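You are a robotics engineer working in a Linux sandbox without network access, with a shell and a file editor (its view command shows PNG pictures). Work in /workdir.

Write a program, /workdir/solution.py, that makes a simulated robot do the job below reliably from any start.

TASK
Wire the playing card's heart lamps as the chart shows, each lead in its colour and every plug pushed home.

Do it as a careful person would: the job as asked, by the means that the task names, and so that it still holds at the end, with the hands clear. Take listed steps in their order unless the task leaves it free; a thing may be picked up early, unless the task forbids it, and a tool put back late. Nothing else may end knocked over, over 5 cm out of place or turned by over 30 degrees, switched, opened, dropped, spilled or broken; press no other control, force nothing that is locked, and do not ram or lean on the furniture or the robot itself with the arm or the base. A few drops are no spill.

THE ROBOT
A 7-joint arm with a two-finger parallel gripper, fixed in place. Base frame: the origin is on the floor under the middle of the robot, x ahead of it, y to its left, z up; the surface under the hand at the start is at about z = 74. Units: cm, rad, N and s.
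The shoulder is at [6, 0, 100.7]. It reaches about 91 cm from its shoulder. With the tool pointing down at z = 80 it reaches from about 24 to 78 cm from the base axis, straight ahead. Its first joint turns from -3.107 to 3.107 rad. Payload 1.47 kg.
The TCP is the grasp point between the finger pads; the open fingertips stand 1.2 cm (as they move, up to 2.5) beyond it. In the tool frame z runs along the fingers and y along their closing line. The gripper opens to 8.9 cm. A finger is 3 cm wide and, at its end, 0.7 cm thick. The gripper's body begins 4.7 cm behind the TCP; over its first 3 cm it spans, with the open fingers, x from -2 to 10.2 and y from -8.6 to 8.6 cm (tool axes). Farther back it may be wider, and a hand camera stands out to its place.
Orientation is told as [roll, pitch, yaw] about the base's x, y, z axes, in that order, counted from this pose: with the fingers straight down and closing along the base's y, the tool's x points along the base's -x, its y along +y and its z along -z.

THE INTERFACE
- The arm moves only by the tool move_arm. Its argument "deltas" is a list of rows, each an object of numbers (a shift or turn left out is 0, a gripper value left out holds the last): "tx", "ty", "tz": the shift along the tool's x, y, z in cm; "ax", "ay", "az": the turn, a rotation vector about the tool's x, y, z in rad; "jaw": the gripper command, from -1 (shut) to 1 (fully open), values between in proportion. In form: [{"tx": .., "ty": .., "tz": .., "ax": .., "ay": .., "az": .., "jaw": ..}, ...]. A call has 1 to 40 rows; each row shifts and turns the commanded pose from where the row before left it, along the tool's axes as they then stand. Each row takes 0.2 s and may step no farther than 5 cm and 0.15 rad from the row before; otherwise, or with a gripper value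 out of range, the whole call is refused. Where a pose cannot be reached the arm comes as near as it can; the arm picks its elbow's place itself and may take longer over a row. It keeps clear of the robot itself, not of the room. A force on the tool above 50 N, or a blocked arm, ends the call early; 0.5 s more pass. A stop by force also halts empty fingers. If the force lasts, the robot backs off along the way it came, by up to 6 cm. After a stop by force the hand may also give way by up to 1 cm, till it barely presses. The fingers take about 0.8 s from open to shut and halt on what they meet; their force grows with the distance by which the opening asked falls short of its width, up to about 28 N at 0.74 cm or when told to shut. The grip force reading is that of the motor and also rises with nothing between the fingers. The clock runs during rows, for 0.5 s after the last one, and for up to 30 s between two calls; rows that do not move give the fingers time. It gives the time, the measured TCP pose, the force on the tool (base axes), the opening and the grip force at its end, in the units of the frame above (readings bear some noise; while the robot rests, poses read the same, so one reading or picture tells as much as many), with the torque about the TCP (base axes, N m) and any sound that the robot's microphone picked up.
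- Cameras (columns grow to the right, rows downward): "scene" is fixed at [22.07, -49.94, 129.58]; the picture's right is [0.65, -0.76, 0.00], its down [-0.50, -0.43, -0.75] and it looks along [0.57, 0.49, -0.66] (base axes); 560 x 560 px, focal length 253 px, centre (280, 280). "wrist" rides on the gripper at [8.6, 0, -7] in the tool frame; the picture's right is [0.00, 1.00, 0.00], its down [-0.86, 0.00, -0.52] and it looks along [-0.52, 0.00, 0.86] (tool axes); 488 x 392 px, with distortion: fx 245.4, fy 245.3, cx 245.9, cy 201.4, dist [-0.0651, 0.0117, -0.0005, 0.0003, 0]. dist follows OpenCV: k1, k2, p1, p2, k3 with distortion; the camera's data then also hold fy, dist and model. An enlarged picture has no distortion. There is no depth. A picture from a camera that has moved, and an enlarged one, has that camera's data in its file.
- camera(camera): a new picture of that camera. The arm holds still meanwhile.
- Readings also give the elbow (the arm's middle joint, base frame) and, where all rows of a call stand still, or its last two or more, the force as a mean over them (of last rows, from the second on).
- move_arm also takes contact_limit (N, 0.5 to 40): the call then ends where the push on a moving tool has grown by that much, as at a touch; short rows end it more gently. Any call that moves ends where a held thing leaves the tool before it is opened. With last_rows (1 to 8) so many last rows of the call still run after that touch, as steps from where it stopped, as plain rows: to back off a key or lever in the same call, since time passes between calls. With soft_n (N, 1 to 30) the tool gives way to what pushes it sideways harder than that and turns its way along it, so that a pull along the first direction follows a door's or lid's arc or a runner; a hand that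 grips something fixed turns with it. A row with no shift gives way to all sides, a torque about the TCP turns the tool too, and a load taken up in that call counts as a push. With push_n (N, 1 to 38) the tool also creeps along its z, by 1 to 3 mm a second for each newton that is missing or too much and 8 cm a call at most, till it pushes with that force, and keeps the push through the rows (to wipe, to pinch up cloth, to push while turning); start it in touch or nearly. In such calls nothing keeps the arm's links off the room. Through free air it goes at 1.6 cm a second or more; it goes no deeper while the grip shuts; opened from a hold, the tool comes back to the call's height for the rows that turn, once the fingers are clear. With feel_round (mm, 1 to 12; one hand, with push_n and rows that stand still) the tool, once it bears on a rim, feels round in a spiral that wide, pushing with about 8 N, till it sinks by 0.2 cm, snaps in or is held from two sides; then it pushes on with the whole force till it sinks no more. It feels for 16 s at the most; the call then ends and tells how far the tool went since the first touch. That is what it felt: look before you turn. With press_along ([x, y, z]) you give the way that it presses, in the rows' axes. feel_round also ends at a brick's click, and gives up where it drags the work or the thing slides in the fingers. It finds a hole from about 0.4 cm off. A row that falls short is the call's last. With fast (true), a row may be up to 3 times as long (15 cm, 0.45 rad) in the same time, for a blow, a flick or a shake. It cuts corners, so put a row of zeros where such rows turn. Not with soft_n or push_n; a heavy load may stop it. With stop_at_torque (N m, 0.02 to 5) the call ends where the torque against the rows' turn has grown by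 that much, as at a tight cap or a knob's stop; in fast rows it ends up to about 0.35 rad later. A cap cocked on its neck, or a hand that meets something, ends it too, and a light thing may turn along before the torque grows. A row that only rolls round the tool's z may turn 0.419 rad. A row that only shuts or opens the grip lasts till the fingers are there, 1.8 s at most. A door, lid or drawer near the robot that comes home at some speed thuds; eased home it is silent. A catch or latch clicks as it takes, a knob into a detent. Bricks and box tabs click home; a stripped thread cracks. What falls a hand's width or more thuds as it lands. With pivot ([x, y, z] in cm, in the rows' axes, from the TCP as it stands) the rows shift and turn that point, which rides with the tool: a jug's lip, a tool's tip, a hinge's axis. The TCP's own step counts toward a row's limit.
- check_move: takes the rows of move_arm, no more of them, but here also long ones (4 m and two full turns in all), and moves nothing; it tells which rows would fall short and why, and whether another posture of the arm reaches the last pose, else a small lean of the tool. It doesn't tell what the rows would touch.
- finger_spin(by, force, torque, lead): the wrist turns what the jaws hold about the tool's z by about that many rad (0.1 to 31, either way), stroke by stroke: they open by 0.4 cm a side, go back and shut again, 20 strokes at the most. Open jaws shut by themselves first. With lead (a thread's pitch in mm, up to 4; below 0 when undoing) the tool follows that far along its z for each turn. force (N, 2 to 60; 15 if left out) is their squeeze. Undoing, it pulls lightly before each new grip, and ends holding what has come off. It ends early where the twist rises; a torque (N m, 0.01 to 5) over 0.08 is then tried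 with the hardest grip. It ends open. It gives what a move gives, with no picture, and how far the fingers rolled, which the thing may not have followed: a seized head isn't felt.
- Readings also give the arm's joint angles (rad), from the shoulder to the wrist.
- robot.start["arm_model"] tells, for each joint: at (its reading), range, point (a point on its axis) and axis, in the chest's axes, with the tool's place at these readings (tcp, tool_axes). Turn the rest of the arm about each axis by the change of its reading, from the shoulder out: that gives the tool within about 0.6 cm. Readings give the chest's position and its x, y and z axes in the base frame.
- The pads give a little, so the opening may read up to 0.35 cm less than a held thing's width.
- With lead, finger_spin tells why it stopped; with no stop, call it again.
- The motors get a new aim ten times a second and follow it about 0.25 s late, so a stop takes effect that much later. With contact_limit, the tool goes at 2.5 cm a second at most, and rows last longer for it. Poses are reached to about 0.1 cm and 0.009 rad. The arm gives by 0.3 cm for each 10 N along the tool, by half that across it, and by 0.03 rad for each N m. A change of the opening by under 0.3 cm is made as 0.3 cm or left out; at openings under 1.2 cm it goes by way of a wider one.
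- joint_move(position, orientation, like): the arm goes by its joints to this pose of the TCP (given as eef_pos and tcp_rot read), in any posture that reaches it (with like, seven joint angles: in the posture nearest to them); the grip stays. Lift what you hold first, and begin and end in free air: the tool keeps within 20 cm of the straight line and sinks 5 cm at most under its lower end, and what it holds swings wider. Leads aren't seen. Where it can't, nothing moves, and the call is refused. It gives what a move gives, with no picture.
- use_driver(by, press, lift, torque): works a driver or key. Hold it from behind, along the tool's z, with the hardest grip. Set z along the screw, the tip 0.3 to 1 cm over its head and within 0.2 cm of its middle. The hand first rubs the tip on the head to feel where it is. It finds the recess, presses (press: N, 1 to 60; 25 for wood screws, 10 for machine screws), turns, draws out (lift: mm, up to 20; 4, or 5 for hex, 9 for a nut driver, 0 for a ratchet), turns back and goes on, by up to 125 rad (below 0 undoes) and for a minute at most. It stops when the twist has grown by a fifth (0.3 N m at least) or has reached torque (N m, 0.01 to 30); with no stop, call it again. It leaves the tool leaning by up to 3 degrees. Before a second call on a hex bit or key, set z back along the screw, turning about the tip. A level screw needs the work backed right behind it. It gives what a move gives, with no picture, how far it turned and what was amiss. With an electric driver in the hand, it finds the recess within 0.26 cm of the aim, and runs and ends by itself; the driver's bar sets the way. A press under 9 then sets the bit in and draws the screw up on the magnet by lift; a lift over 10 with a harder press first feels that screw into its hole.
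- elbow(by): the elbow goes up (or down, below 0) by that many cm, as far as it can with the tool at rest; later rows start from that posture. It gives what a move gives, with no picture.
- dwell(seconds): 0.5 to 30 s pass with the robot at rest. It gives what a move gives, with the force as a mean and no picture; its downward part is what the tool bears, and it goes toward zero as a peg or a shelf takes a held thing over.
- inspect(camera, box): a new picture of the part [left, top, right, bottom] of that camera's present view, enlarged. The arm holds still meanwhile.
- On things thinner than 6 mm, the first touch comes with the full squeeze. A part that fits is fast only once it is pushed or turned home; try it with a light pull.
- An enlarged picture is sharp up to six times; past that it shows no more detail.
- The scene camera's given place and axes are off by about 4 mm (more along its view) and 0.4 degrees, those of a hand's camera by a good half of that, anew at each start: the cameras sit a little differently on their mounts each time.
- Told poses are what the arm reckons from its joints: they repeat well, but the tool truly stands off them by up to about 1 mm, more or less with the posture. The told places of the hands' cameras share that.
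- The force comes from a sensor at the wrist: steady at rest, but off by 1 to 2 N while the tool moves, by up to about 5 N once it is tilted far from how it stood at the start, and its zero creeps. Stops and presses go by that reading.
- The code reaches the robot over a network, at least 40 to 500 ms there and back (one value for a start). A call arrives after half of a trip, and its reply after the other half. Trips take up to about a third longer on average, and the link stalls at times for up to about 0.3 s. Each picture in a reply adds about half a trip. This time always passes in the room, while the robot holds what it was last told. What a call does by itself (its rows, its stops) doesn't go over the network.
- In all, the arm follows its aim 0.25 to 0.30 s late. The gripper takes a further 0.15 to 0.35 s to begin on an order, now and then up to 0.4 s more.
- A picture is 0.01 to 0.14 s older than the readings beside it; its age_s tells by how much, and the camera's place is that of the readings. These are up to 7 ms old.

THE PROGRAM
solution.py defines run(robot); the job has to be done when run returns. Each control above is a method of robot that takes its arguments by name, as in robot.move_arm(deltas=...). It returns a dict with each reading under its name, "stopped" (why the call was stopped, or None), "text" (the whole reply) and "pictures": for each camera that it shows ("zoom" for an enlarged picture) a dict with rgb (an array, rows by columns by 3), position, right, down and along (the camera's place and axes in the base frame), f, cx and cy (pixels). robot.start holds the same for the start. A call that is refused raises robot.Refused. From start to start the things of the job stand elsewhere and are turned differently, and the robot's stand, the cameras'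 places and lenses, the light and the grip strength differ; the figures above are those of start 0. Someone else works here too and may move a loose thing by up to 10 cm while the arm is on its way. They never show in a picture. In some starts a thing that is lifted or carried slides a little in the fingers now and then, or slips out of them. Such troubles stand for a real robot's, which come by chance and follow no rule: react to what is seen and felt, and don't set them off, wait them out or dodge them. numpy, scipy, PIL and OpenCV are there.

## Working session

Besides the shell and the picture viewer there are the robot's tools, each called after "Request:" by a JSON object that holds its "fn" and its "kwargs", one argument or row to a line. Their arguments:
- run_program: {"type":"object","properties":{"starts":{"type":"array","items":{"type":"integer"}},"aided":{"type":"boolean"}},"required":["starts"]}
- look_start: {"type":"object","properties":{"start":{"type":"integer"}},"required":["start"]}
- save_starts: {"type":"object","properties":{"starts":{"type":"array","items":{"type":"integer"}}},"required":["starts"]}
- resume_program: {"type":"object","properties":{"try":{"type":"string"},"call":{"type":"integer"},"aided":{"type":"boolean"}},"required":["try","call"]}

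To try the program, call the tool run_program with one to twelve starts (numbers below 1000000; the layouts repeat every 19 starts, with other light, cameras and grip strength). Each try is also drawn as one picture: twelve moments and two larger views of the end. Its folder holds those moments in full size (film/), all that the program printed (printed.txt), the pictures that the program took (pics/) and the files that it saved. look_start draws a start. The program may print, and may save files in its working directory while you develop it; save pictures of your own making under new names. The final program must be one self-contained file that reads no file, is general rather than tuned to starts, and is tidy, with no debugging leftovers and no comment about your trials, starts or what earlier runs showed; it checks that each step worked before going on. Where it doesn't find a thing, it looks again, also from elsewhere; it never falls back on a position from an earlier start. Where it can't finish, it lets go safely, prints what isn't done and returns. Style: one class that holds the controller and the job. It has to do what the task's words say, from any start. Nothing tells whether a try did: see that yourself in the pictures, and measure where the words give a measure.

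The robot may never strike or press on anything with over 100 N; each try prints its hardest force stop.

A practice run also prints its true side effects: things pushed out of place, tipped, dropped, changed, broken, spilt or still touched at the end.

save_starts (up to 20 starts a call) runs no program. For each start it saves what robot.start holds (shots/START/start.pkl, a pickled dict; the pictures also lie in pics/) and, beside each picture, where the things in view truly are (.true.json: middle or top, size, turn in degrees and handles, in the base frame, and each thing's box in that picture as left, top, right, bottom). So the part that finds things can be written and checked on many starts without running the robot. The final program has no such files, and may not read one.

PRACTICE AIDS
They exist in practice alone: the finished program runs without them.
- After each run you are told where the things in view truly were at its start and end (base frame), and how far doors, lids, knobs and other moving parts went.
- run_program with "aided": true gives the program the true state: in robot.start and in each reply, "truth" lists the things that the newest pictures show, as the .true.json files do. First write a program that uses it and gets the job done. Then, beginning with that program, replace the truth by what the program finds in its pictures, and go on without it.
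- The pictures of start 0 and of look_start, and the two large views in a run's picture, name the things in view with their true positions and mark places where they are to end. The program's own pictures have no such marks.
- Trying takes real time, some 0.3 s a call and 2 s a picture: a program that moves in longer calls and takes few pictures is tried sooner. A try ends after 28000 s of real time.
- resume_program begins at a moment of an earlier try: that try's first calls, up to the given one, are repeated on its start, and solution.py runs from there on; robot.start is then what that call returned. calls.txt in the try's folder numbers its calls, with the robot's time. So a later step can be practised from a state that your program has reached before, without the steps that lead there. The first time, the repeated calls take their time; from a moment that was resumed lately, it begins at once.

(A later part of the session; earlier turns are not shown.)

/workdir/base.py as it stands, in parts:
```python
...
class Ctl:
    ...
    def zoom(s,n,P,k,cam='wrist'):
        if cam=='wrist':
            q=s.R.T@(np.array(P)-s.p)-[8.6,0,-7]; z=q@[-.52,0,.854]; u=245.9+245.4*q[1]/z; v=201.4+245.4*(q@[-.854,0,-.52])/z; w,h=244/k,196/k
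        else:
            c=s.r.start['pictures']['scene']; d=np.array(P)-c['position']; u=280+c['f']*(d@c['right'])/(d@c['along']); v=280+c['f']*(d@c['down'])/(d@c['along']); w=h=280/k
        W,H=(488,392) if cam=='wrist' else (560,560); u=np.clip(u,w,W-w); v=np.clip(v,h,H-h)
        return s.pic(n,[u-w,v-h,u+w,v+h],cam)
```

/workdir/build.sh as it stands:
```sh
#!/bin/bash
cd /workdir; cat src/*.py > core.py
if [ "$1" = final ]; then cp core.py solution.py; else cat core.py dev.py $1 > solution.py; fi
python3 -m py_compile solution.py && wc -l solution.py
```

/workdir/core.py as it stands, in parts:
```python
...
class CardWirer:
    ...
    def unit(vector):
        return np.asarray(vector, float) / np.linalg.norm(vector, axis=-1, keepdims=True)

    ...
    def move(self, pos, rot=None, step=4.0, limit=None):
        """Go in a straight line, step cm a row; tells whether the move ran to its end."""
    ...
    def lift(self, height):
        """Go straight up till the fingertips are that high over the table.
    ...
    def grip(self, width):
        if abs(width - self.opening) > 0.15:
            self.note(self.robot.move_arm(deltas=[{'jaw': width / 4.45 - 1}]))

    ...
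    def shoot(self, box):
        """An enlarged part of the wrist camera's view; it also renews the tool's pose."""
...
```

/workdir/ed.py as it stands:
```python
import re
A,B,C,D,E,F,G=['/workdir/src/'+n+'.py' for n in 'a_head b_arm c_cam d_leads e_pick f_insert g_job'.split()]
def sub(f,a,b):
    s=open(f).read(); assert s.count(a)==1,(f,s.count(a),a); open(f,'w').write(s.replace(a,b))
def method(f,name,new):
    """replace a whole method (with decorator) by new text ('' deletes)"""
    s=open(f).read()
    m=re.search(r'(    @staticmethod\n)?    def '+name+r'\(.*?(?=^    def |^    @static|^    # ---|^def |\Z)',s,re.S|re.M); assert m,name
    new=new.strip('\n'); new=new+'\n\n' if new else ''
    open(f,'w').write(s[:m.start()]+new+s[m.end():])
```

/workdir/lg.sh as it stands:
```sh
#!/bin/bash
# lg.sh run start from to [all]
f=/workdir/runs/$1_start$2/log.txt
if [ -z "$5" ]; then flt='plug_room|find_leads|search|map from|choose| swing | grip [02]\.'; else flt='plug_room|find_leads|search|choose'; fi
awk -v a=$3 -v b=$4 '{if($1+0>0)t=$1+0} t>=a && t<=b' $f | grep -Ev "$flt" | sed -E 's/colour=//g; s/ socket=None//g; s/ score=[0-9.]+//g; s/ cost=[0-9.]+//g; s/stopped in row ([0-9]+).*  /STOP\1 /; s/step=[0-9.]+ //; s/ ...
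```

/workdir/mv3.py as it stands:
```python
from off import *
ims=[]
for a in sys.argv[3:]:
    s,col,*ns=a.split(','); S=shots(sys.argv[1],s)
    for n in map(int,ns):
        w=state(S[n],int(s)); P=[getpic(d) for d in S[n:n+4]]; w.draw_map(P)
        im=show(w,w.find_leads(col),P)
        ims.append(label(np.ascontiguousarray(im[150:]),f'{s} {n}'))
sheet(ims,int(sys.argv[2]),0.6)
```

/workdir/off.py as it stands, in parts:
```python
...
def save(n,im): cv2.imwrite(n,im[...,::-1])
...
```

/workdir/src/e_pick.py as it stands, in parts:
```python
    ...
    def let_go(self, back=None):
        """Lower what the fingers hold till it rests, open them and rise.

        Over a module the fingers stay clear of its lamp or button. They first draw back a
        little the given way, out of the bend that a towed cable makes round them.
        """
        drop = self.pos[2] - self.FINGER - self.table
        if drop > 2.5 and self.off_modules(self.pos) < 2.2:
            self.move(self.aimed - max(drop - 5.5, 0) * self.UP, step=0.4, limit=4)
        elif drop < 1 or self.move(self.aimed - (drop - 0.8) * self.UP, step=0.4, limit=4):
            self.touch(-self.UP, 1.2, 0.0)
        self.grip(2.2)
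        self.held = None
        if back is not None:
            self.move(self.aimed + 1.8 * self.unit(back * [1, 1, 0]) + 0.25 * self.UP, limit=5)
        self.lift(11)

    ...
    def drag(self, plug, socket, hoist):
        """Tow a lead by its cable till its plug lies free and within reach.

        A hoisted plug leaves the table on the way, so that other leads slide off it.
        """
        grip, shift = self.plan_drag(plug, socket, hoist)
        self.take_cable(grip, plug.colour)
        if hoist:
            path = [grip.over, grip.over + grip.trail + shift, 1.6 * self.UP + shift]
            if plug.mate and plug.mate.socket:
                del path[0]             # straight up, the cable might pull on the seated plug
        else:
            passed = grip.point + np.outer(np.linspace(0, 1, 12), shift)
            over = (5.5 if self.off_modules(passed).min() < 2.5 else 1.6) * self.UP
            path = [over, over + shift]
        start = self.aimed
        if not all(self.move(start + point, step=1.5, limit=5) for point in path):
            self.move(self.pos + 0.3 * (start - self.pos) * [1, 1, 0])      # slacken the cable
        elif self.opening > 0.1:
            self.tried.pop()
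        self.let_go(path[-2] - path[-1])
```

Request:
{"fn": "resume_program", "kwargs": {
  "try": "036_start43",
  "call": 441
}}

```text
start 43: the program ran to its end; ended at 810 s after 28 calls; force stops 0; side effects: none; picture: runs/038_start43/film.png
truly, at the start (base frame, cm): red lead middle [60.0, 26.0, 74.2]; red plug middle [71.3, 30.2, 74.6], turned -80.0 degrees; red plug middle [72.0, 25.8, 74.6], turned -80.0 degrees; blue lead middle [52.6, -39.6, 74.2]; blue plug middle [61.6, -31.3, 74.6], turned -57.0 degrees; blue plug middle [64.0, -35.0, 74.6], turned -57.0 degrees; green lead middle [65.8, -40.9, 74.3]; green plug middle [77.3, -34.8, 74.6], turned -70.0 degrees; green plug middle [77.1, -39.6, 74.6], turned -66.0 degrees; green lead middle [59.1, -47.3, 74.3]; green plug middle [70.9, -46.1, 74.6], turned -100.0 degrees; green plug middle [71.3, -51.0, 74.6], turned -97.0 degrees; green lead middle [56.6, 16.4, 74.2]; green plug middle [67.5, 20.1, 74.6], turned -67.0 degrees; green plug middle [69.2, 16.1, 74.6], turned -67.0 degrees; green lead middle [52.9, 35.6, 74.2]
truly, at the end (base frame, cm): red lead middle [60.0, 26.0, 74.2]; blue lead middle [44.6, -34.8, 74.2]; blue plug middle [56.7, -33.4, 74.6], turned -86.0 degrees; blue plug middle [56.5, -36.1, 74.6], turned -80.0 degrees; green lead middle [40.8, -14.7, 74.8]; green plug middle [55.2, -19.7, 76.0], turned -91.0 degrees; green plug middle [43.4, -21.2, 74.6], turned -86.0 degrees; green lead middle [31.9, -24.8, 74.2]; green plug middle [43.7, -15.0, 74.6], turned -82.0 degrees; green plug middle [39.0, -40.5, 74.6], turned -147.0 degrees; green lead middle [48.6, -5.3, 75.1]; green plug middle [55.2, -23.3, 76.0], turned -90.0 degrees; green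 plug middle [55.2, 9.3, 76.0], turned -89.0 degrees; green lead middle [54.7, 12.9, 75.6]; green plug middle [70.7, 9.3, 76.0], turned -90.0 degrees; green plug middle [55.2, 5.7, 76.0], turned -90.0 degrees
0 [ 38.3        -10.49908107  74.4       ] -0.7748716 6.362345873091558
1 [ 43.         -21.17904745  74.4       ] 3.271731241781401 12.58809080631925
```

```bash
cd /workdir && grep -n "grip 3.000" runs/036_start43/log.txt runs/036_start56/log.txt | cut -c1-100; t=$(grep -m1 "grip 3.000" runs/036_start56/log.txt | cut -d' ' -f1); W=220 ./lg.sh 036 56 $((t-75)) $((t+130)) all | grep -vE "swing|find_cable|touch|plug_room"
```

```text
runs/036_start43/log.txt:333:391     grip 3.000 -> None @ [32.78, -31.15, 87.56] F [-0.1, -0.3, -0.1
runs/036_start43/log.txt:641:755     grip 3.000 -> None @ [34.54, -4.26, 87.49] F [-0.3, 0.2, -0.2] 
runs/036_start56/log.txt:768:946     grip 3.000 -> None @ [36.35, 0.57, 87.57] F [-0.1, -0.1, -0.8] 
runs/036_start56/log.txt:771:951     grip 3.000 -> None @ [40.3, 0.63, 87.5] F [-0.5, 0.0, -0.4] o 3
871 move [50.79,-1.87,77.95] <rot 0.00 0.00> limit=5 -> True @ [50.83,-1.86,77.96] F [0.1,-0.1,-0.5] o 1.17 j [-1.0,2.61] #462
871 find_rim <pic 144> -> [-0.54,0.02,1.96]
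871 find_ring <pic 144> [56.42,-1.81,75.98] blue -> [56.42,-1.65,75.74]
872 move [52.39,-1.7,78.41] <rot 0.00 0.00> limit=5 -> True @ [52.36,-1.7,78.38] F [-0.1,-0.2,-0.6] o 1.17 j [-0.98,2.62] #464
874 move [53.88,-1.69,78.4] <rot 0.00 0.00> limit=2.50 -> False @ [52.72,-1.7,78.33] F [-0.6,-0.1,-0.7] o 1.17 j [-0.98,2.62] STOP5 #465
875 move [53.88,-1.69,78.4] <rot 0.00 0.00> limit=2.50 -> False @ [52.72,-1.69,78.38] F [-1.0,0.0,-0.6] o 1.17 j [-0.98,2.62] STOP3 #466
875 depth [56.42,-1.65,75.74] -> -0.37
877 move [51.62,-1.71,78.01] <rot 0.00 0.00> limit=5 -> True @ [51.56,-1.64,78.07] F [-0.1,-0.3,-0.3] o 1.17 j [-0.99,2.62] #467
877 find_ring <pic 145> [56.05,-1.65,76.04] blue -> [56.05,-1.69,76.02]
877 find_socket -> [56.05,-1.69,76.02]
877 >push_home [56.05,-1.69,76.02] False
878 move [52.42,-1.74,78.04] <rot 0.00 0.00> limit=5 -> True @ [52.46,-1.74,78.06] F [-0.2,-0.2,-0.5] o 1.17 j [-0.97,2.61] #469
881 move [53.33,-1.74,78.05] limit=6 -> True @ [53.08,-1.73,77.95] F [-4.6,0.3,-1.0] o 1.17 j [-0.96,2.61] #470
883 press 18 -> None @ [54.14,-1.75,78.03] F [-15.7,1.3,-2.5] o 1.17 j [-0.94,2.62] SNAP #471
884 press 18 (0.00,0.00,0.00) -> None @ [54.15,-1.74,78.04] F [-18.6,1.1,-1.3] o 1.17 j [-0.94,2.62] #472
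884 depth [56.05,-1.69,76.02] -> 1.37
884 push_home -> True
885 move [54.36,-1.74,78.04] -> True @ [54.12,-1.73,78.0] F [-7.3,0.3,-3.8] o 1.17 j [-0.94,2.62] #473
887 grip 2.20 -> None @ [54.12,-1.73,78.0] F [-0.2,-0.1,-0.6] o 2.21 j [-0.94,2.62] #474
892 move [54.26,-1.74,87.54] limit=5 -> True @ [54.48,-1.8,87.84] F [0.4,-0.4,-0.4] o 2.21 j [-1.18,2.77] #475
893 grip 0 -> None @ [54.44,-1.81,87.87] F [-0.1,-0.2,-0.4] o 0.0 j [-1.18,2.78] #476
897 connect -> -19.84
897 >connect blue controller BUTTON button -19.84
897 grip 0 -> None @ [48.52,-1.75,88.79] F [-0.3,-0.1,-0.8] o 0.0 j [-0.04,-0.1] #478
 map from pics [147,148,149,150]
902 >drag {blue pos=[60.4,-18.72,74.38] yaw=-0.10 mate=[55.06,-1.15,74.38] margin=34.65} controller BUTTON
902 plan_drag {blue pos=[60.4,-18.72,74.38] yaw=-0.10 mate=[55.06,-1.15,74.38] margin=34.65} controller BUTTON False -> ({point=[43.5,-17.2,73.98] yaw=2.80 lean=0.00 length=14.50},[-11.27,18.9,0.0])
906 grip 1.90 -> None @ [51.19,-19.86,108.24] F [-0.5,-0.1,-0.7] o 1.87 j [-0.06,-0.76] #485
912 move [43.48,-17.24,78.02] <rot 2.81 -0.00> limit=5 -> True @ [43.49,-17.16,78.01] F [-0.3,-0.1,-0.4] o 1.87 j [-0.01,-0.1] #488
913 move [43.48,-17.24,77.62] <rot 2.86 -0.00> limit=5 -> True @ [43.53,-17.23,77.65] F [-0.2,-0.2,-0.1] o 1.87 j [0,-0.16] #490
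916 move [43.5,-17.24,76.03] <rot 2.86 -0.00> limit=2.50 -> False @ [43.51,-17.27,76.54] F [-0.1,-0.2,0.2] o 1.87 j [-0.01,-0.16] STOP11 #491
917 grip 0 -> None @ [43.5,-17.26,76.53] F [-0.3,0.0,-0.1] o 0.29 j [-0.01,-0.16] #492
918 move [43.51,-17.27,78.14] limit=5 -> True @ [43.48,-17.24,78.09] F [-0.2,0.1,-0.5] o 0.29 j [-0.01,-0.16] #493
928 move [32.24,1.63,78.14] limit=5 -> True @ [32.37,1.61,78.15] F [2.8,-0.9,-0.9] o 0.29 j [0.23,0.25] #494
928 >let_go [11.27,-18.9,0.0]
929 move [32.29,1.62,77.31] limit=4 -> True @ [32.36,1.71,77.35] F [2.5,-0.7,-0.5] o 0.29 j [0.24,0.25] #495
932 move [32.32,1.66,76.13] <rot 2.86 -0.01> limit=2.50 -> False @ [32.36,1.71,76.49] F [1.1,0.2,3.3] o 0.29 j [0.24,0.26] STOP9 #496
933 grip 2.20 -> None @ [32.34,1.71,76.54] F [2.3,-0.3,1.0] o 2.16 j [0.24,0.26] #497
935 move [33.28,0.16,76.64] limit=5 -> False @ [32.42,1.38,76.52] F [1.0,-0.4,-0.2] o 2.21 j [0.23,0.25] STOP1 #498
938 move [32.42,1.38,87.52] limit=5 -> False @ [32.64,1.34,82.09] F [4.1,-1.3,-1.5] o 2.21 j [0.2,0.24] STOP5 #499
940 move [36.55,0.48,82.09] limit=5 -> True @ [36.41,0.56,81.94] F [-0.5,0.0,-0.5] o 2.21 j [0.2,0.23] #500
943 move [36.49,0.51,87.61] limit=5 -> True @ [36.35,0.57,87.59] F [-0.2,-0.2,-0.9] o 2.21 j [0.18,0.22] #501
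944 grip 0 -> None @ [36.35,0.57,87.57] F [-0.1,-0.2,-0.7] o 0.23 j [0.18,0.22] #502
946 grip 3.00 -> None @ [36.35,0.57,87.57] F [-0.1,-0.1,-0.8] o 3.04 j [0.18,0.22] #503
948 move [40.43,0.61,87.6] limit=5 -> True @ [40.31,0.63,87.5] F [-0.6,0.0,-0.2] o 3.04 j [0.19,0.24] #504
950 grip 0 -> None @ [40.3,0.63,87.5] F [-0.5,0.0,-0.3] o 0.23 j [0.19,0.24] #505
951 grip 3.00 -> None @ [40.3,0.63,87.5] F [-0.5,0.0,-0.4] o 3.04 j [0.19,0.24] #506
954 move [44.34,1.19,87.56] limit=5 -> True @ [44.33,1.19,87.54] F [-0.4,0.1,-0.4] o 3.04 j [0.21,0.28] #507
955 move [44.34,1.19,90.53] limit=5 -> True @ [44.31,1.17,90.57] F [-0.1,0.1,-0.5] o 3.04 j [0.2,0.27] #508
957 grip 0 -> None @ [44.31,1.17,90.55] F [-0.1,0.1,-0.5] o 0.0 j [0.2,0.27] #509
 map from pics [153,154,155,156]
961 >drag {blue pos=[45.7,-4.63,74.38] yaw=-1.25 mate=[55.06,-1.41,74.38] margin=38.98} controller BUTTON
961 plan_drag {blue pos=[45.7,-4.63,74.38] yaw=-1.25 mate=[55.06,-1.41,74.38] margin=38.98} controller BUTTON False -> ({point=[40.3,9.42,73.98] yaw=2.17 lean=0.00 length=12.50},[-7.26,3.36,0.0])
964 grip 1.90 -> None @ [51.21,-12.89,108.3] F [-0.6,0.2,-0.7] o 1.87 j [0.0,-0.55] #516
971 move [40.3,9.42,78.02] <rot 2.22 -0.00> limit=5 -> True @ [40.31,9.46,78.01] F [0.0,0.2,-0.1] o 1.87 j [0.03,1.18] #519
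972 move [40.3,9.42,77.62] <rot 2.22 -0.00> limit=5 -> True @ [40.24,9.42,77.57] F [-0.4,-0.3,-0.5] o 1.87 j [0.03,1.18] #521
975 move [40.27,9.42,76.0] <rot 2.22 0.00> limit=2.50 -> False @ [40.32,9.45,76.52] F [0.0,0.0,0.3] o 1.87 j [0.03,1.18] STOP11 #522
976 grip 0 -> None @ [40.31,9.45,76.52] F [-0.1,0.1,-0.3] o 0.29 j [0.03,1.18] #523
978 move [40.32,9.45,78.12] limit=5 -> True @ [40.28,9.45,78.11] F [-0.1,-0.1,-0.5] o 0.29 j [0.03,1.18] #524
981 move [33.06,12.81,78.12] limit=5 -> False @ [35.12,11.8,78.23] F [2.7,-1.7,-0.6] o 0.29 j [0.09,1.29] STOP5 #525
982 move [36.68,11.1,78.23] -> True @ [36.63,11.14,78.13] F [0.0,0.4,-0.1] o 0.29 j [0.07,1.26] #526
982 >let_go [7.26,-3.36,0.0]
984 move [36.66,11.11,77.38] limit=4 -> True @ [36.63,11.15,77.39] F [-0.2,0.0,-0.3] o 0.29 j [0.08,1.26] #527
986 move [36.65,11.13,76.18] <rot 2.23 -0.00> limit=2.50 -> False @ [36.62,11.19,76.52] F [-0.2,-0.1,-0.2] o 0.29 j [0.08,1.26] STOP9 #528
988 grip 2.20 -> None @ [36.62,11.19,76.53] F [-0.2,0.1,-0.3] o 2.21 j [0.08,1.26] #529
989 move [38.25,10.43,76.67] limit=5 -> True @ [38.26,10.37,76.65] F [-0.2,-0.1,-0.3] o 2.21 j [0.06,1.23] #530
994 move [38.26,10.41,87.53] limit=5 -> True @ [38.21,10.37,87.51] F [0.0,-0.1,-0.5] o 2.21 j [0.06,1.21] #531
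996 grip 0 -> None @ [38.2,10.38,87.5] F [-0.1,0.0,-0.5] o 0.0 j [0.06,1.21] #532
 map from pics [159,160,161,162]
1001 >drag {blue pos=[44.6,-1.79,74.38] yaw=-1.04 mate=[55.06,-1.75,74.38] margin=37.69} controller BUTTON
1001 plan_drag {blue pos=[44.6,-1.79,74.38] yaw=-1.04 mate=[55.06,-1.75,74.38] margin=37.69} controller BUTTON False -> ({point=[39.87,5.81,73.98] yaw=2.08 lean=0.00 length=6.50},[-5.12,8.59,0.0])
1004 grip 1.90 -> None @ [51.17,-3.55,108.3] F [-0.5,-0.2,-0.5] o 1.87 j [0,-0.16] #539
1010 move [39.87,5.81,78.02] <rot 2.18 -0.00> limit=5 -> True @ [39.91,5.83,78.05] F [0.0,-0.1,-0.3] o 1.87 j [0,1.13] #542
1010 !drag the cable is not where it was
1010 >recover controller BUTTON button
1012 grip 2.20 -> None @ [39.87,5.81,78.02] F [0.0,0.1,-0.3] o 2.21 j [0,1.13] #544
1017 move [39.88,5.82,87.53] limit=5 -> True @ [39.89,5.85,87.57] F [0.0,-0.1,-0.6] o 2.21 j [0.0,1.13] #545
1017 >check_plug button
1018 grip 0 -> None @ [39.82,5.78,87.57] F [-0.1,-0.2,-0.6] o 0.0 j [0.0,1.13] #546
1018 >stand_out button
1020 stand_out -> 0.00
1020 check_plug -> True
1020 grip 0 -> None @ [48.52,-1.73,88.74] F [-0.4,0.0,-0.8] o 0.0 j [-0.02,-0.14] #548
 map from pics [166,167,168,169]
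1026 >drag {blue pos=[44.6,-1.78,74.38] yaw=-1.04 mate=[55.06,-1.83,74.38] margin=37.40} controller BUTTON
1026 plan_drag {blue pos=[44.6,-1.78,74.38] yaw=-1.04 mate=[55.06,-1.83,74.38] margin=37.40} controller BUTTON False -> ({point=[41.82,2.5,73.98] yaw=2.14 lean=0.00 length=2.50},[-5.12,8.59,0.0])
1029 grip 1.90 -> None @ [51.17,-1.78,108.24] F [-0.5,0.0,-0.8] o 1.87 j [-0.01,-0.08] #555
1035 move [41.82,2.5,78.02] <rot 2.14 -0.00> limit=5 -> True @ [41.76,2.51,78.03] F [0.1,0.2,-0.5] o 1.87 j [0.02,1.06] #558
1036 move [41.78,2.47,77.62] <rot 2.14 -0.00> limit=5 -> True @ [41.83,2.49,77.64] F [0.6,0.1,-0.3] o 1.87 j [0.02,1.08] #560
1038 move [41.8,2.48,76.03] <rot 2.14 -0.00> limit=2.50 -> False @ [41.83,2.52,77.1] F [-0.6,-0.5,1.5] o 1.87 j [0.02,1.08] STOP7 #561
1040 move [41.8,2.48,76.03] <rot 2.14 -0.00> limit=2.50 -> False @ [41.85,2.52,77.1] F [-0.7,-0.6,1.4] o 1.87 j [0.02,1.08] STOP3 #562
1041 grip 0 -> None @ [41.83,2.51,77.0] F [0.2,-0.1,-0.4] o 0.0 j [0.02,1.08] #563
1041 !drag the fingers did not close on a cable
1041 >recover controller BUTTON button
1042 grip 2.20 -> None @ [41.82,2.51,77.03] F [-0.3,0.0,-0.3] o 2.21 j [0.02,1.08] #564
1047 move [41.85,2.52,87.59] limit=5 -> True @ [41.77,2.51,87.56] F [0.3,-0.2,-0.9] o 2.21 j [0.02,1.07] #565
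1047 >check_plug button
1049 grip 0 -> None @ [41.78,2.51,87.55] F [0.3,-0.2,-0.7] o 0.0 j [0.02,1.07] #566
1049 >stand_out button
1051 stand_out -> 0.00
1051 check_plug -> True
1051 grip 0 -> None @ [48.53,-1.68,88.77] F [-0.4,0.0,-1.0] o 0.0 j [-0.02,-0.13] #568
 map from pics [173,174,175,176]
1056 route {blue pos=[44.0,-2.6,74.38] yaw=-0.94 mate=[55.06,-1.82,74.38] margin=37.68} controller BUTTON -> (-2.25,True)
1056 >pick {blue pos=[44.0,-2.6,74.38] yaw=-0.94 mate=[55.06,-1.82,74.38] margin=37.68} -2.25
1059 grip 2.20 -> None @ [51.19,-1.79,108.32] F [-0.2,0.0,-0.9] o 2.21 j [-0.01,-0.07] #575
1064 fit_plug (<pic 177>,<pic 178>) {blue pos=[44.0,-2.6,74.38] yaw=-0.94 mate=[55.06,-1.82,74.38] margin=37.68} -> ([43.76,-2.46,74.6,-0.97,-0.05],0.73)
1064 locate {blue pos=[43.78,-2.47,74.56] yaw=-0.96 mate=[55.06,-1.82,74.38] margin=37.68 rise=0.00} -2.25 -> True
1068 move [43.46,-2.02,78.22] <rot -0.97 -0.00> limit=5 -> True @ [43.51,-2.1,78.25] F [0.3,-0.2,-0.3] o 2.21 j [0.07,-2.22] #580
1069 move [43.53,-2.02,77.92] <rot -0.97 -0.00> limit=5 -> True @ [43.51,-2.11,77.91] F [0.1,-0.1,-0.3] o 2.21 j [0.07,-2.24] #582
1072 move [43.52,-2.06,76.12] <rot -0.96 0.00> limit=2.50 -> False @ [43.53,-2.09,76.63] F [-0.1,0.0,0.5] o 2.21 j [0.07,-2.23] STOP12 #583
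1074 grip 0 -> None @ [43.52,-2.09,76.64] F [0.3,0.0,-0.3] o 1.17 j [0.07,-2.23] #584
1074 find_rim <pic 180> -> [-0.38,0.02,2.08]
```

```bash
cd /workdir && python3 mv3.py 036 3 56,blue,147,153,159,166,173; W=200 ./lg.sh 036 43 360 395 all | grep -vE "swing|find_cable|touch|plug_room"
```

```text
361 move [61.73,-39.6,76.04] <rot -2.88 -0.00> limit=2.50 -> False @ [61.7,-39.61,76.53] F [-0.6,0.0,1.1] o 1.89 j [0,-0.88] STOP13 #213
362 grip 0 -> None @ [61.7,-39.62,76.53] F [-0.5,-0.8,0.4] o 0.3 j [0,-0.88] #214
364 move [61.7,-39.61,78.13] limit=5 -> True @ [61.68,-39.58,78.06] F [-0.3,0.0,-0.4] o 0.3 j [0,-0.88] #215
377 move [30.97,-30.67,78.13] limit=5 -> True @ [31.01,-30.65,78.32] F [0.0,-0.2,0.2] o 0.3 j [-0.08,-1.16] #216
377 >let_go [30.73,-8.94,0.0]
378 move [30.99,-30.66,77.23] limit=4 -> True @ [31.02,-30.66,77.38] F [-0.2,-0.5,-0.1] o 0.3 j [-0.07,-1.17] #217
381 move [31.0,-30.66,76.09] <rot -2.88 -0.00> limit=2.50 -> False @ [31.05,-30.65,76.51] F [0.0,0.2,0.9] o 0.3 j [-0.07,-1.17] STOP10 #218
382 grip 2.20 -> None @ [31.06,-30.66,76.53] F [0.0,-0.3,0.3] o 2.18 j [-0.07,-1.17] #219
384 move [32.78,-31.15,76.66] limit=5 -> True @ [32.8,-31.13,76.62] F [-0.2,-0.3,0.0] o 2.18 j [-0.06,-1.15] #220
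388 move [32.79,-31.14,87.56] limit=5 -> True @ [32.78,-31.15,87.56] F [0.0,-0.4,-0.1] o 2.18 j [-0.08,-1.12] #221
390 grip 0 -> None @ [32.78,-31.15,87.56] F [0.0,-0.5,0.2] o 0.18 j [-0.08,-1.12] #222
391 grip 3.00 -> None @ [32.78,-31.15,87.56] F [-0.1,-0.3,-0.1] o 3.0 j [-0.08,-1.12] #223
394 move [36.26,-29.17,87.56] limit=5 -> True @ [36.22,-29.19,87.5] F [-0.4,0.0,-0.3] o 3.0 j [-0.04,-1.03] #224
395 grip 0 -> None @ [36.22,-29.18,87.49] F [-0.4,-0.2,0.4] o 0.0 j [-0.04,-1.03] #225
```

View /workdir/tmp/m.png

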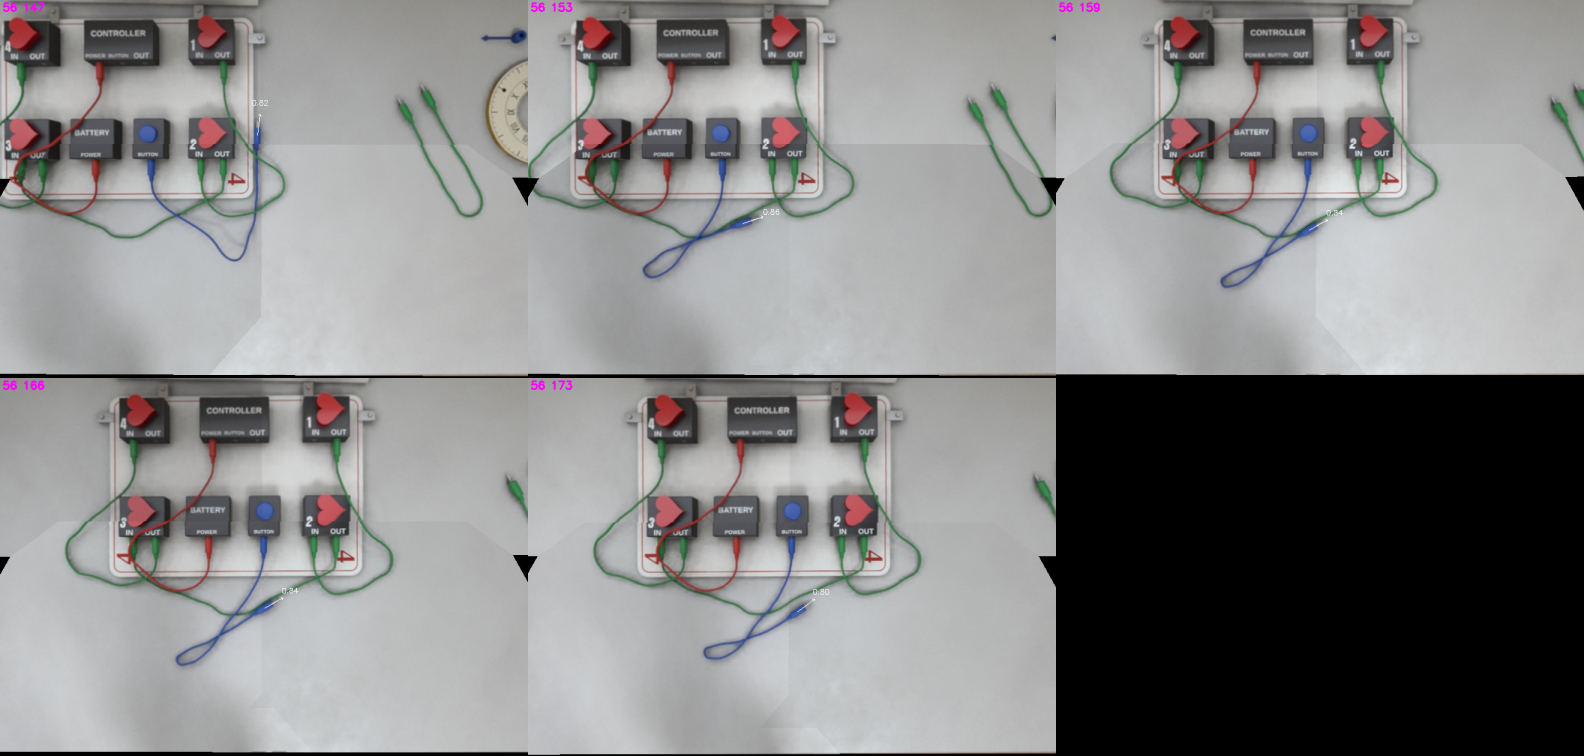

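```bash
cd /workdir && python3 - <<'EOF'
from ed import *
sub(E,"self.aimed + 1.8 * self.unit(back * [1, 1, 0]) + 0.25 * self.UP","self.aimed + 0.8 * self.unit(back * [1, 1, 0]) + 0.2 * self.UP")
sub(E,'''        start = self.aimed
        if not all(self.move(start + point, step=1.5, limit=5) for point in path):
''','''        start, unloaded = self.aimed, np.array(self.reply['force'])
        arrived = all(self.move(start + point, step=1.5, limit=5) for point in path)
        if not arrived or np.linalg.norm((self.reply['force'] - unloaded)[:2]) > 2:
''')
EOF
cat > xb.py <<'EOF'
def main(w):
    def look():
        w.shoot((96,150,396,392))
    look(); w.grip(2.2); look()
    w.move(w.aimed+0.8*w.unit(BACK)+0.2*w.UP, limit=5); look()
    w.lift(2); look(); w.lift(6); look(); w.lift(11); look()
BACK=[8.35,-5.51,0]
EOF
cat > six.py <<'EOF'
from PIL import Image
import glob,sys
rows=[sorted(glob.glob(f'runs/{r}_*/pics/*zoom.png'))[-6:] for r in sys.argv[1:]]
w,h=300,241
m=Image.new('RGB',(w*6,h*len(rows)))
for j,f in enumerate(rows):
    for i,x in enumerate(f): m.paste(Image.open(x).convert('RGB').resize((w,h)),(i*w,j*h))
m.save('tmp/m.png')
EOF
python3 rs.py 032 45 211 xb.py
```

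```text
1510 solution.py
```

Request:
{"fn": "resume_program", "kwargs": {
  "try": "032_start45",
  "call": 671
}}

```text
start 45: the program ran to its end; ended at 1403 s after 11 calls; force stops 0; side effects: none; picture: runs/039_start45/film.png
truly, at the start (base frame, cm): red lead middle [50.2, 25.6, 74.4]; red plug middle [60.9, 29.6, 74.6], turned -70.0 degrees; red plug middle [62.4, 25.5, 74.6], turned -70.0 degrees; blue lead middle [56.5, -22.4, 74.2]; blue plug middle [68.9, -21.0, 74.6], turned -101.0 degrees; blue plug middle [68.0, -25.3, 74.6], turned -101.0 degrees; green lead middle [66.3, -35.4, 74.2]; green lead middle [62.2, -51.6, 74.2]; green plug middle [71.8, -44.0, 74.6], turned -62.0 degrees; green plug middle [73.9, -47.9, 74.6], turned -62.0 degrees; green lead middle [61.1, 34.3, 74.2]; green plug middle [73.4, 35.4, 74.6], turned -95.0 degrees; green plug middle [73.0, 31.1, 74.6], turned -95.0 degrees; green lead middle [59.2, 53.3, 74.2]; green plug middle [70.6, 48.7, 74.6], turned -122.0 degrees; green plug middle [68.3, 45.0, 74.6], turned -122.0 degrees
truly, at the end (base frame, cm): red lead middle [53.8, 3.3, 75.6]; blue lead middle [56.6, -5.9, 76.4]; green lead middle [53.1, 16.6, 76.2]; green lead middle [53.4, -13.3, 76.2]; green lead middle [33.2, 20.1, 74.3]; green plug middle [42.1, 27.1, 74.6], turned -92.0 degrees; green plug middle [45.7, 12.6, 74.7], turned -125.0 degrees; green lead middle [47.3, 3.1, 74.6]
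```

```bash
cd /workdir && sed -i 's/^BACK=.*/BACK=[30.73,-8.94,0]/' xb.py && python3 rs.py 036 43 66 xb.py
```

```text
1510 solution.py
```

Request:
{"fn": "resume_program", "kwargs": {
  "try": "036_start43",
  "call": 218
}}

```text
start 43: the program ran to its end; ended at 390 s after 11 calls; force stops 0; side effects: none; picture: runs/040_start43/film.png
truly, at the start (base frame, cm): red lead middle [60.0, 26.0, 74.2]; red plug middle [71.3, 30.2, 74.6], turned -80.0 degrees; red plug middle [72.0, 25.8, 74.6], turned -80.0 degrees; blue lead middle [52.6, -39.6, 74.2]; blue plug middle [61.6, -31.3, 74.6], turned -57.0 degrees; blue plug middle [64.0, -35.0, 74.6], turned -57.0 degrees; green lead middle [65.8, -40.9, 74.3]; green plug middle [77.3, -34.8, 74.6], turned -70.0 degrees; green plug middle [77.1, -39.6, 74.6], turned -66.0 degrees; green lead middle [59.1, -47.3, 74.3]; green plug middle [70.9, -46.1, 74.6], turned -100.0 degrees; green plug middle [71.3, -51.0, 74.6], turned -97.0 degrees; green lead middle [56.6, 16.4, 74.2]; green plug middle [67.5, 20.1, 74.6], turned -67.0 degrees; green plug middle [69.2, 16.1, 74.6], turned -67.0 degrees; green lead middle [52.9, 35.6, 74.2]
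truly, at the end (base frame, cm): blue lead middle [50.3, -37.0, 74.2]; green lead middle [37.8, -34.5, 74.4]; green plug middle [47.9, -31.2, 74.6], turned -97.0 degrees; green plug middle [51.5, -36.3, 74.6], turned -79.0 degrees; green lead middle [52.6, -45.7, 74.4]; green plug middle [53.7, -37.9, 74.7], turned -102.0 degrees; green plug middle [70.5, -50.8, 74.6], turned -102.0 degrees; green lead middle [48.6, -5.3, 75.1]; green plug middle [55.2, -23.3, 76.0], turned -91.0 degrees; green lead middle [54.7, 12.9, 75.6]
```

```bash
cd /workdir && sed -i 's/^BACK=.*/BACK=[-2.13,-5.61,0]/' xb.py && python3 rs.py 036 43 129 xb.py
```

```text
1510 solution.py
```

Request:
{"fn": "resume_program", "kwargs": {
  "try": "036_start43",
  "call": 434
}}

```text
start 43: the program ran to its end; ended at 754 s after 11 calls; force stops 0; side effects: card green lead is still touched; picture: runs/041_start43/film.png
truly, at the start (base frame, cm): red lead middle [60.0, 26.0, 74.2]; red plug middle [71.3, 30.2, 74.6], turned -80.0 degrees; red plug middle [72.0, 25.8, 74.6], turned -80.0 degrees; blue lead middle [52.6, -39.6, 74.2]; blue plug middle [61.6, -31.3, 74.6], turned -57.0 degrees; blue plug middle [64.0, -35.0, 74.6], turned -57.0 degrees; green lead middle [65.8, -40.9, 74.3]; green plug middle [77.3, -34.8, 74.6], turned -70.0 degrees; green plug middle [77.1, -39.6, 74.6], turned -66.0 degrees; green lead middle [59.1, -47.3, 74.3]; green plug middle [70.9, -46.1, 74.6], turned -100.0 degrees; green plug middle [71.3, -51.0, 74.6], turned -97.0 degrees; green lead middle [56.6, 16.4, 74.2]; green plug middle [67.5, 20.1, 74.6], turned -67.0 degrees; green plug middle [69.2, 16.1, 74.6], turned -67.0 degrees; green lead middle [52.9, 35.6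, 74.2]
truly, at the end (base frame, cm): red lead middle [60.0, 26.0, 74.2]; blue lead middle [44.6, -34.8, 74.2]; blue plug middle [56.7, -33.4, 74.6], turned -86.0 degrees; blue plug middle [56.5, -36.1, 74.6], turned -80.0 degrees; green lead middle [40.9, -9.5, 80.2]; green plug middle [38.8, -9.8, 74.9], turned -107.0 degrees; green lead middle [32.0, -20.6, 74.8]; green plug middle [40.3, -12.4, 74.9], turned -134.0 degrees; green plug middle [37.7, -39.6, 74.6], turned -152.0 degrees; green lead middle [48.6, -5.3, 75.1]; green plug middle [55.2, -23.3, 76.0], turned -90.0 degrees; green lead middle [54.7, 12.9, 75.6]
```

```bash
cd /workdir && python3 six.py 039 040 041
```

```text
(no output)
```

View /workdir/tmp/m.png

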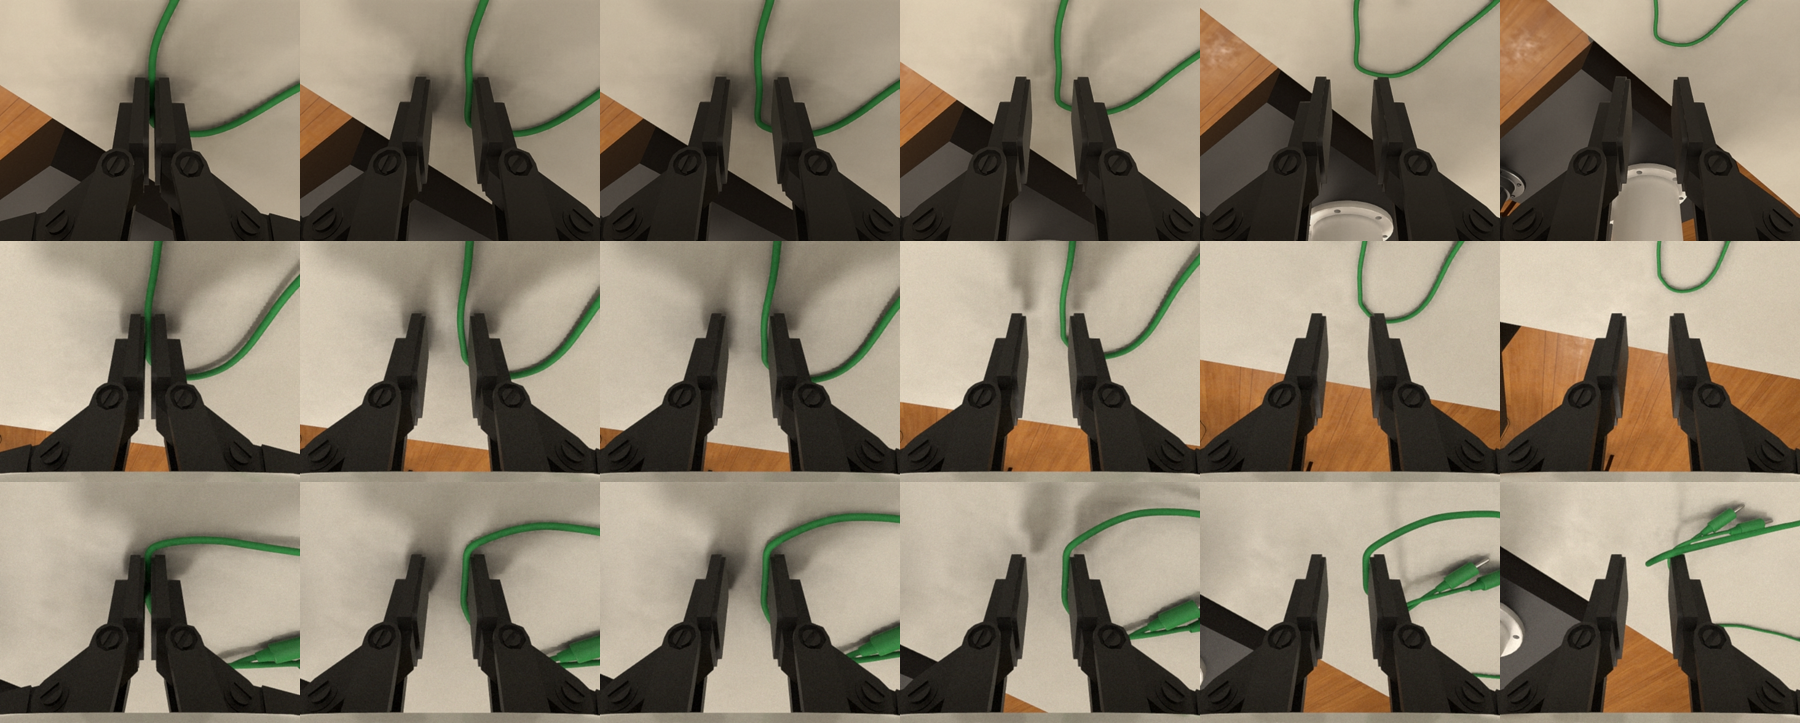

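```bash
cd /workdir && awk 'length>100' src/*.py; ./build.sh
```

```text
1496 solution.py
```

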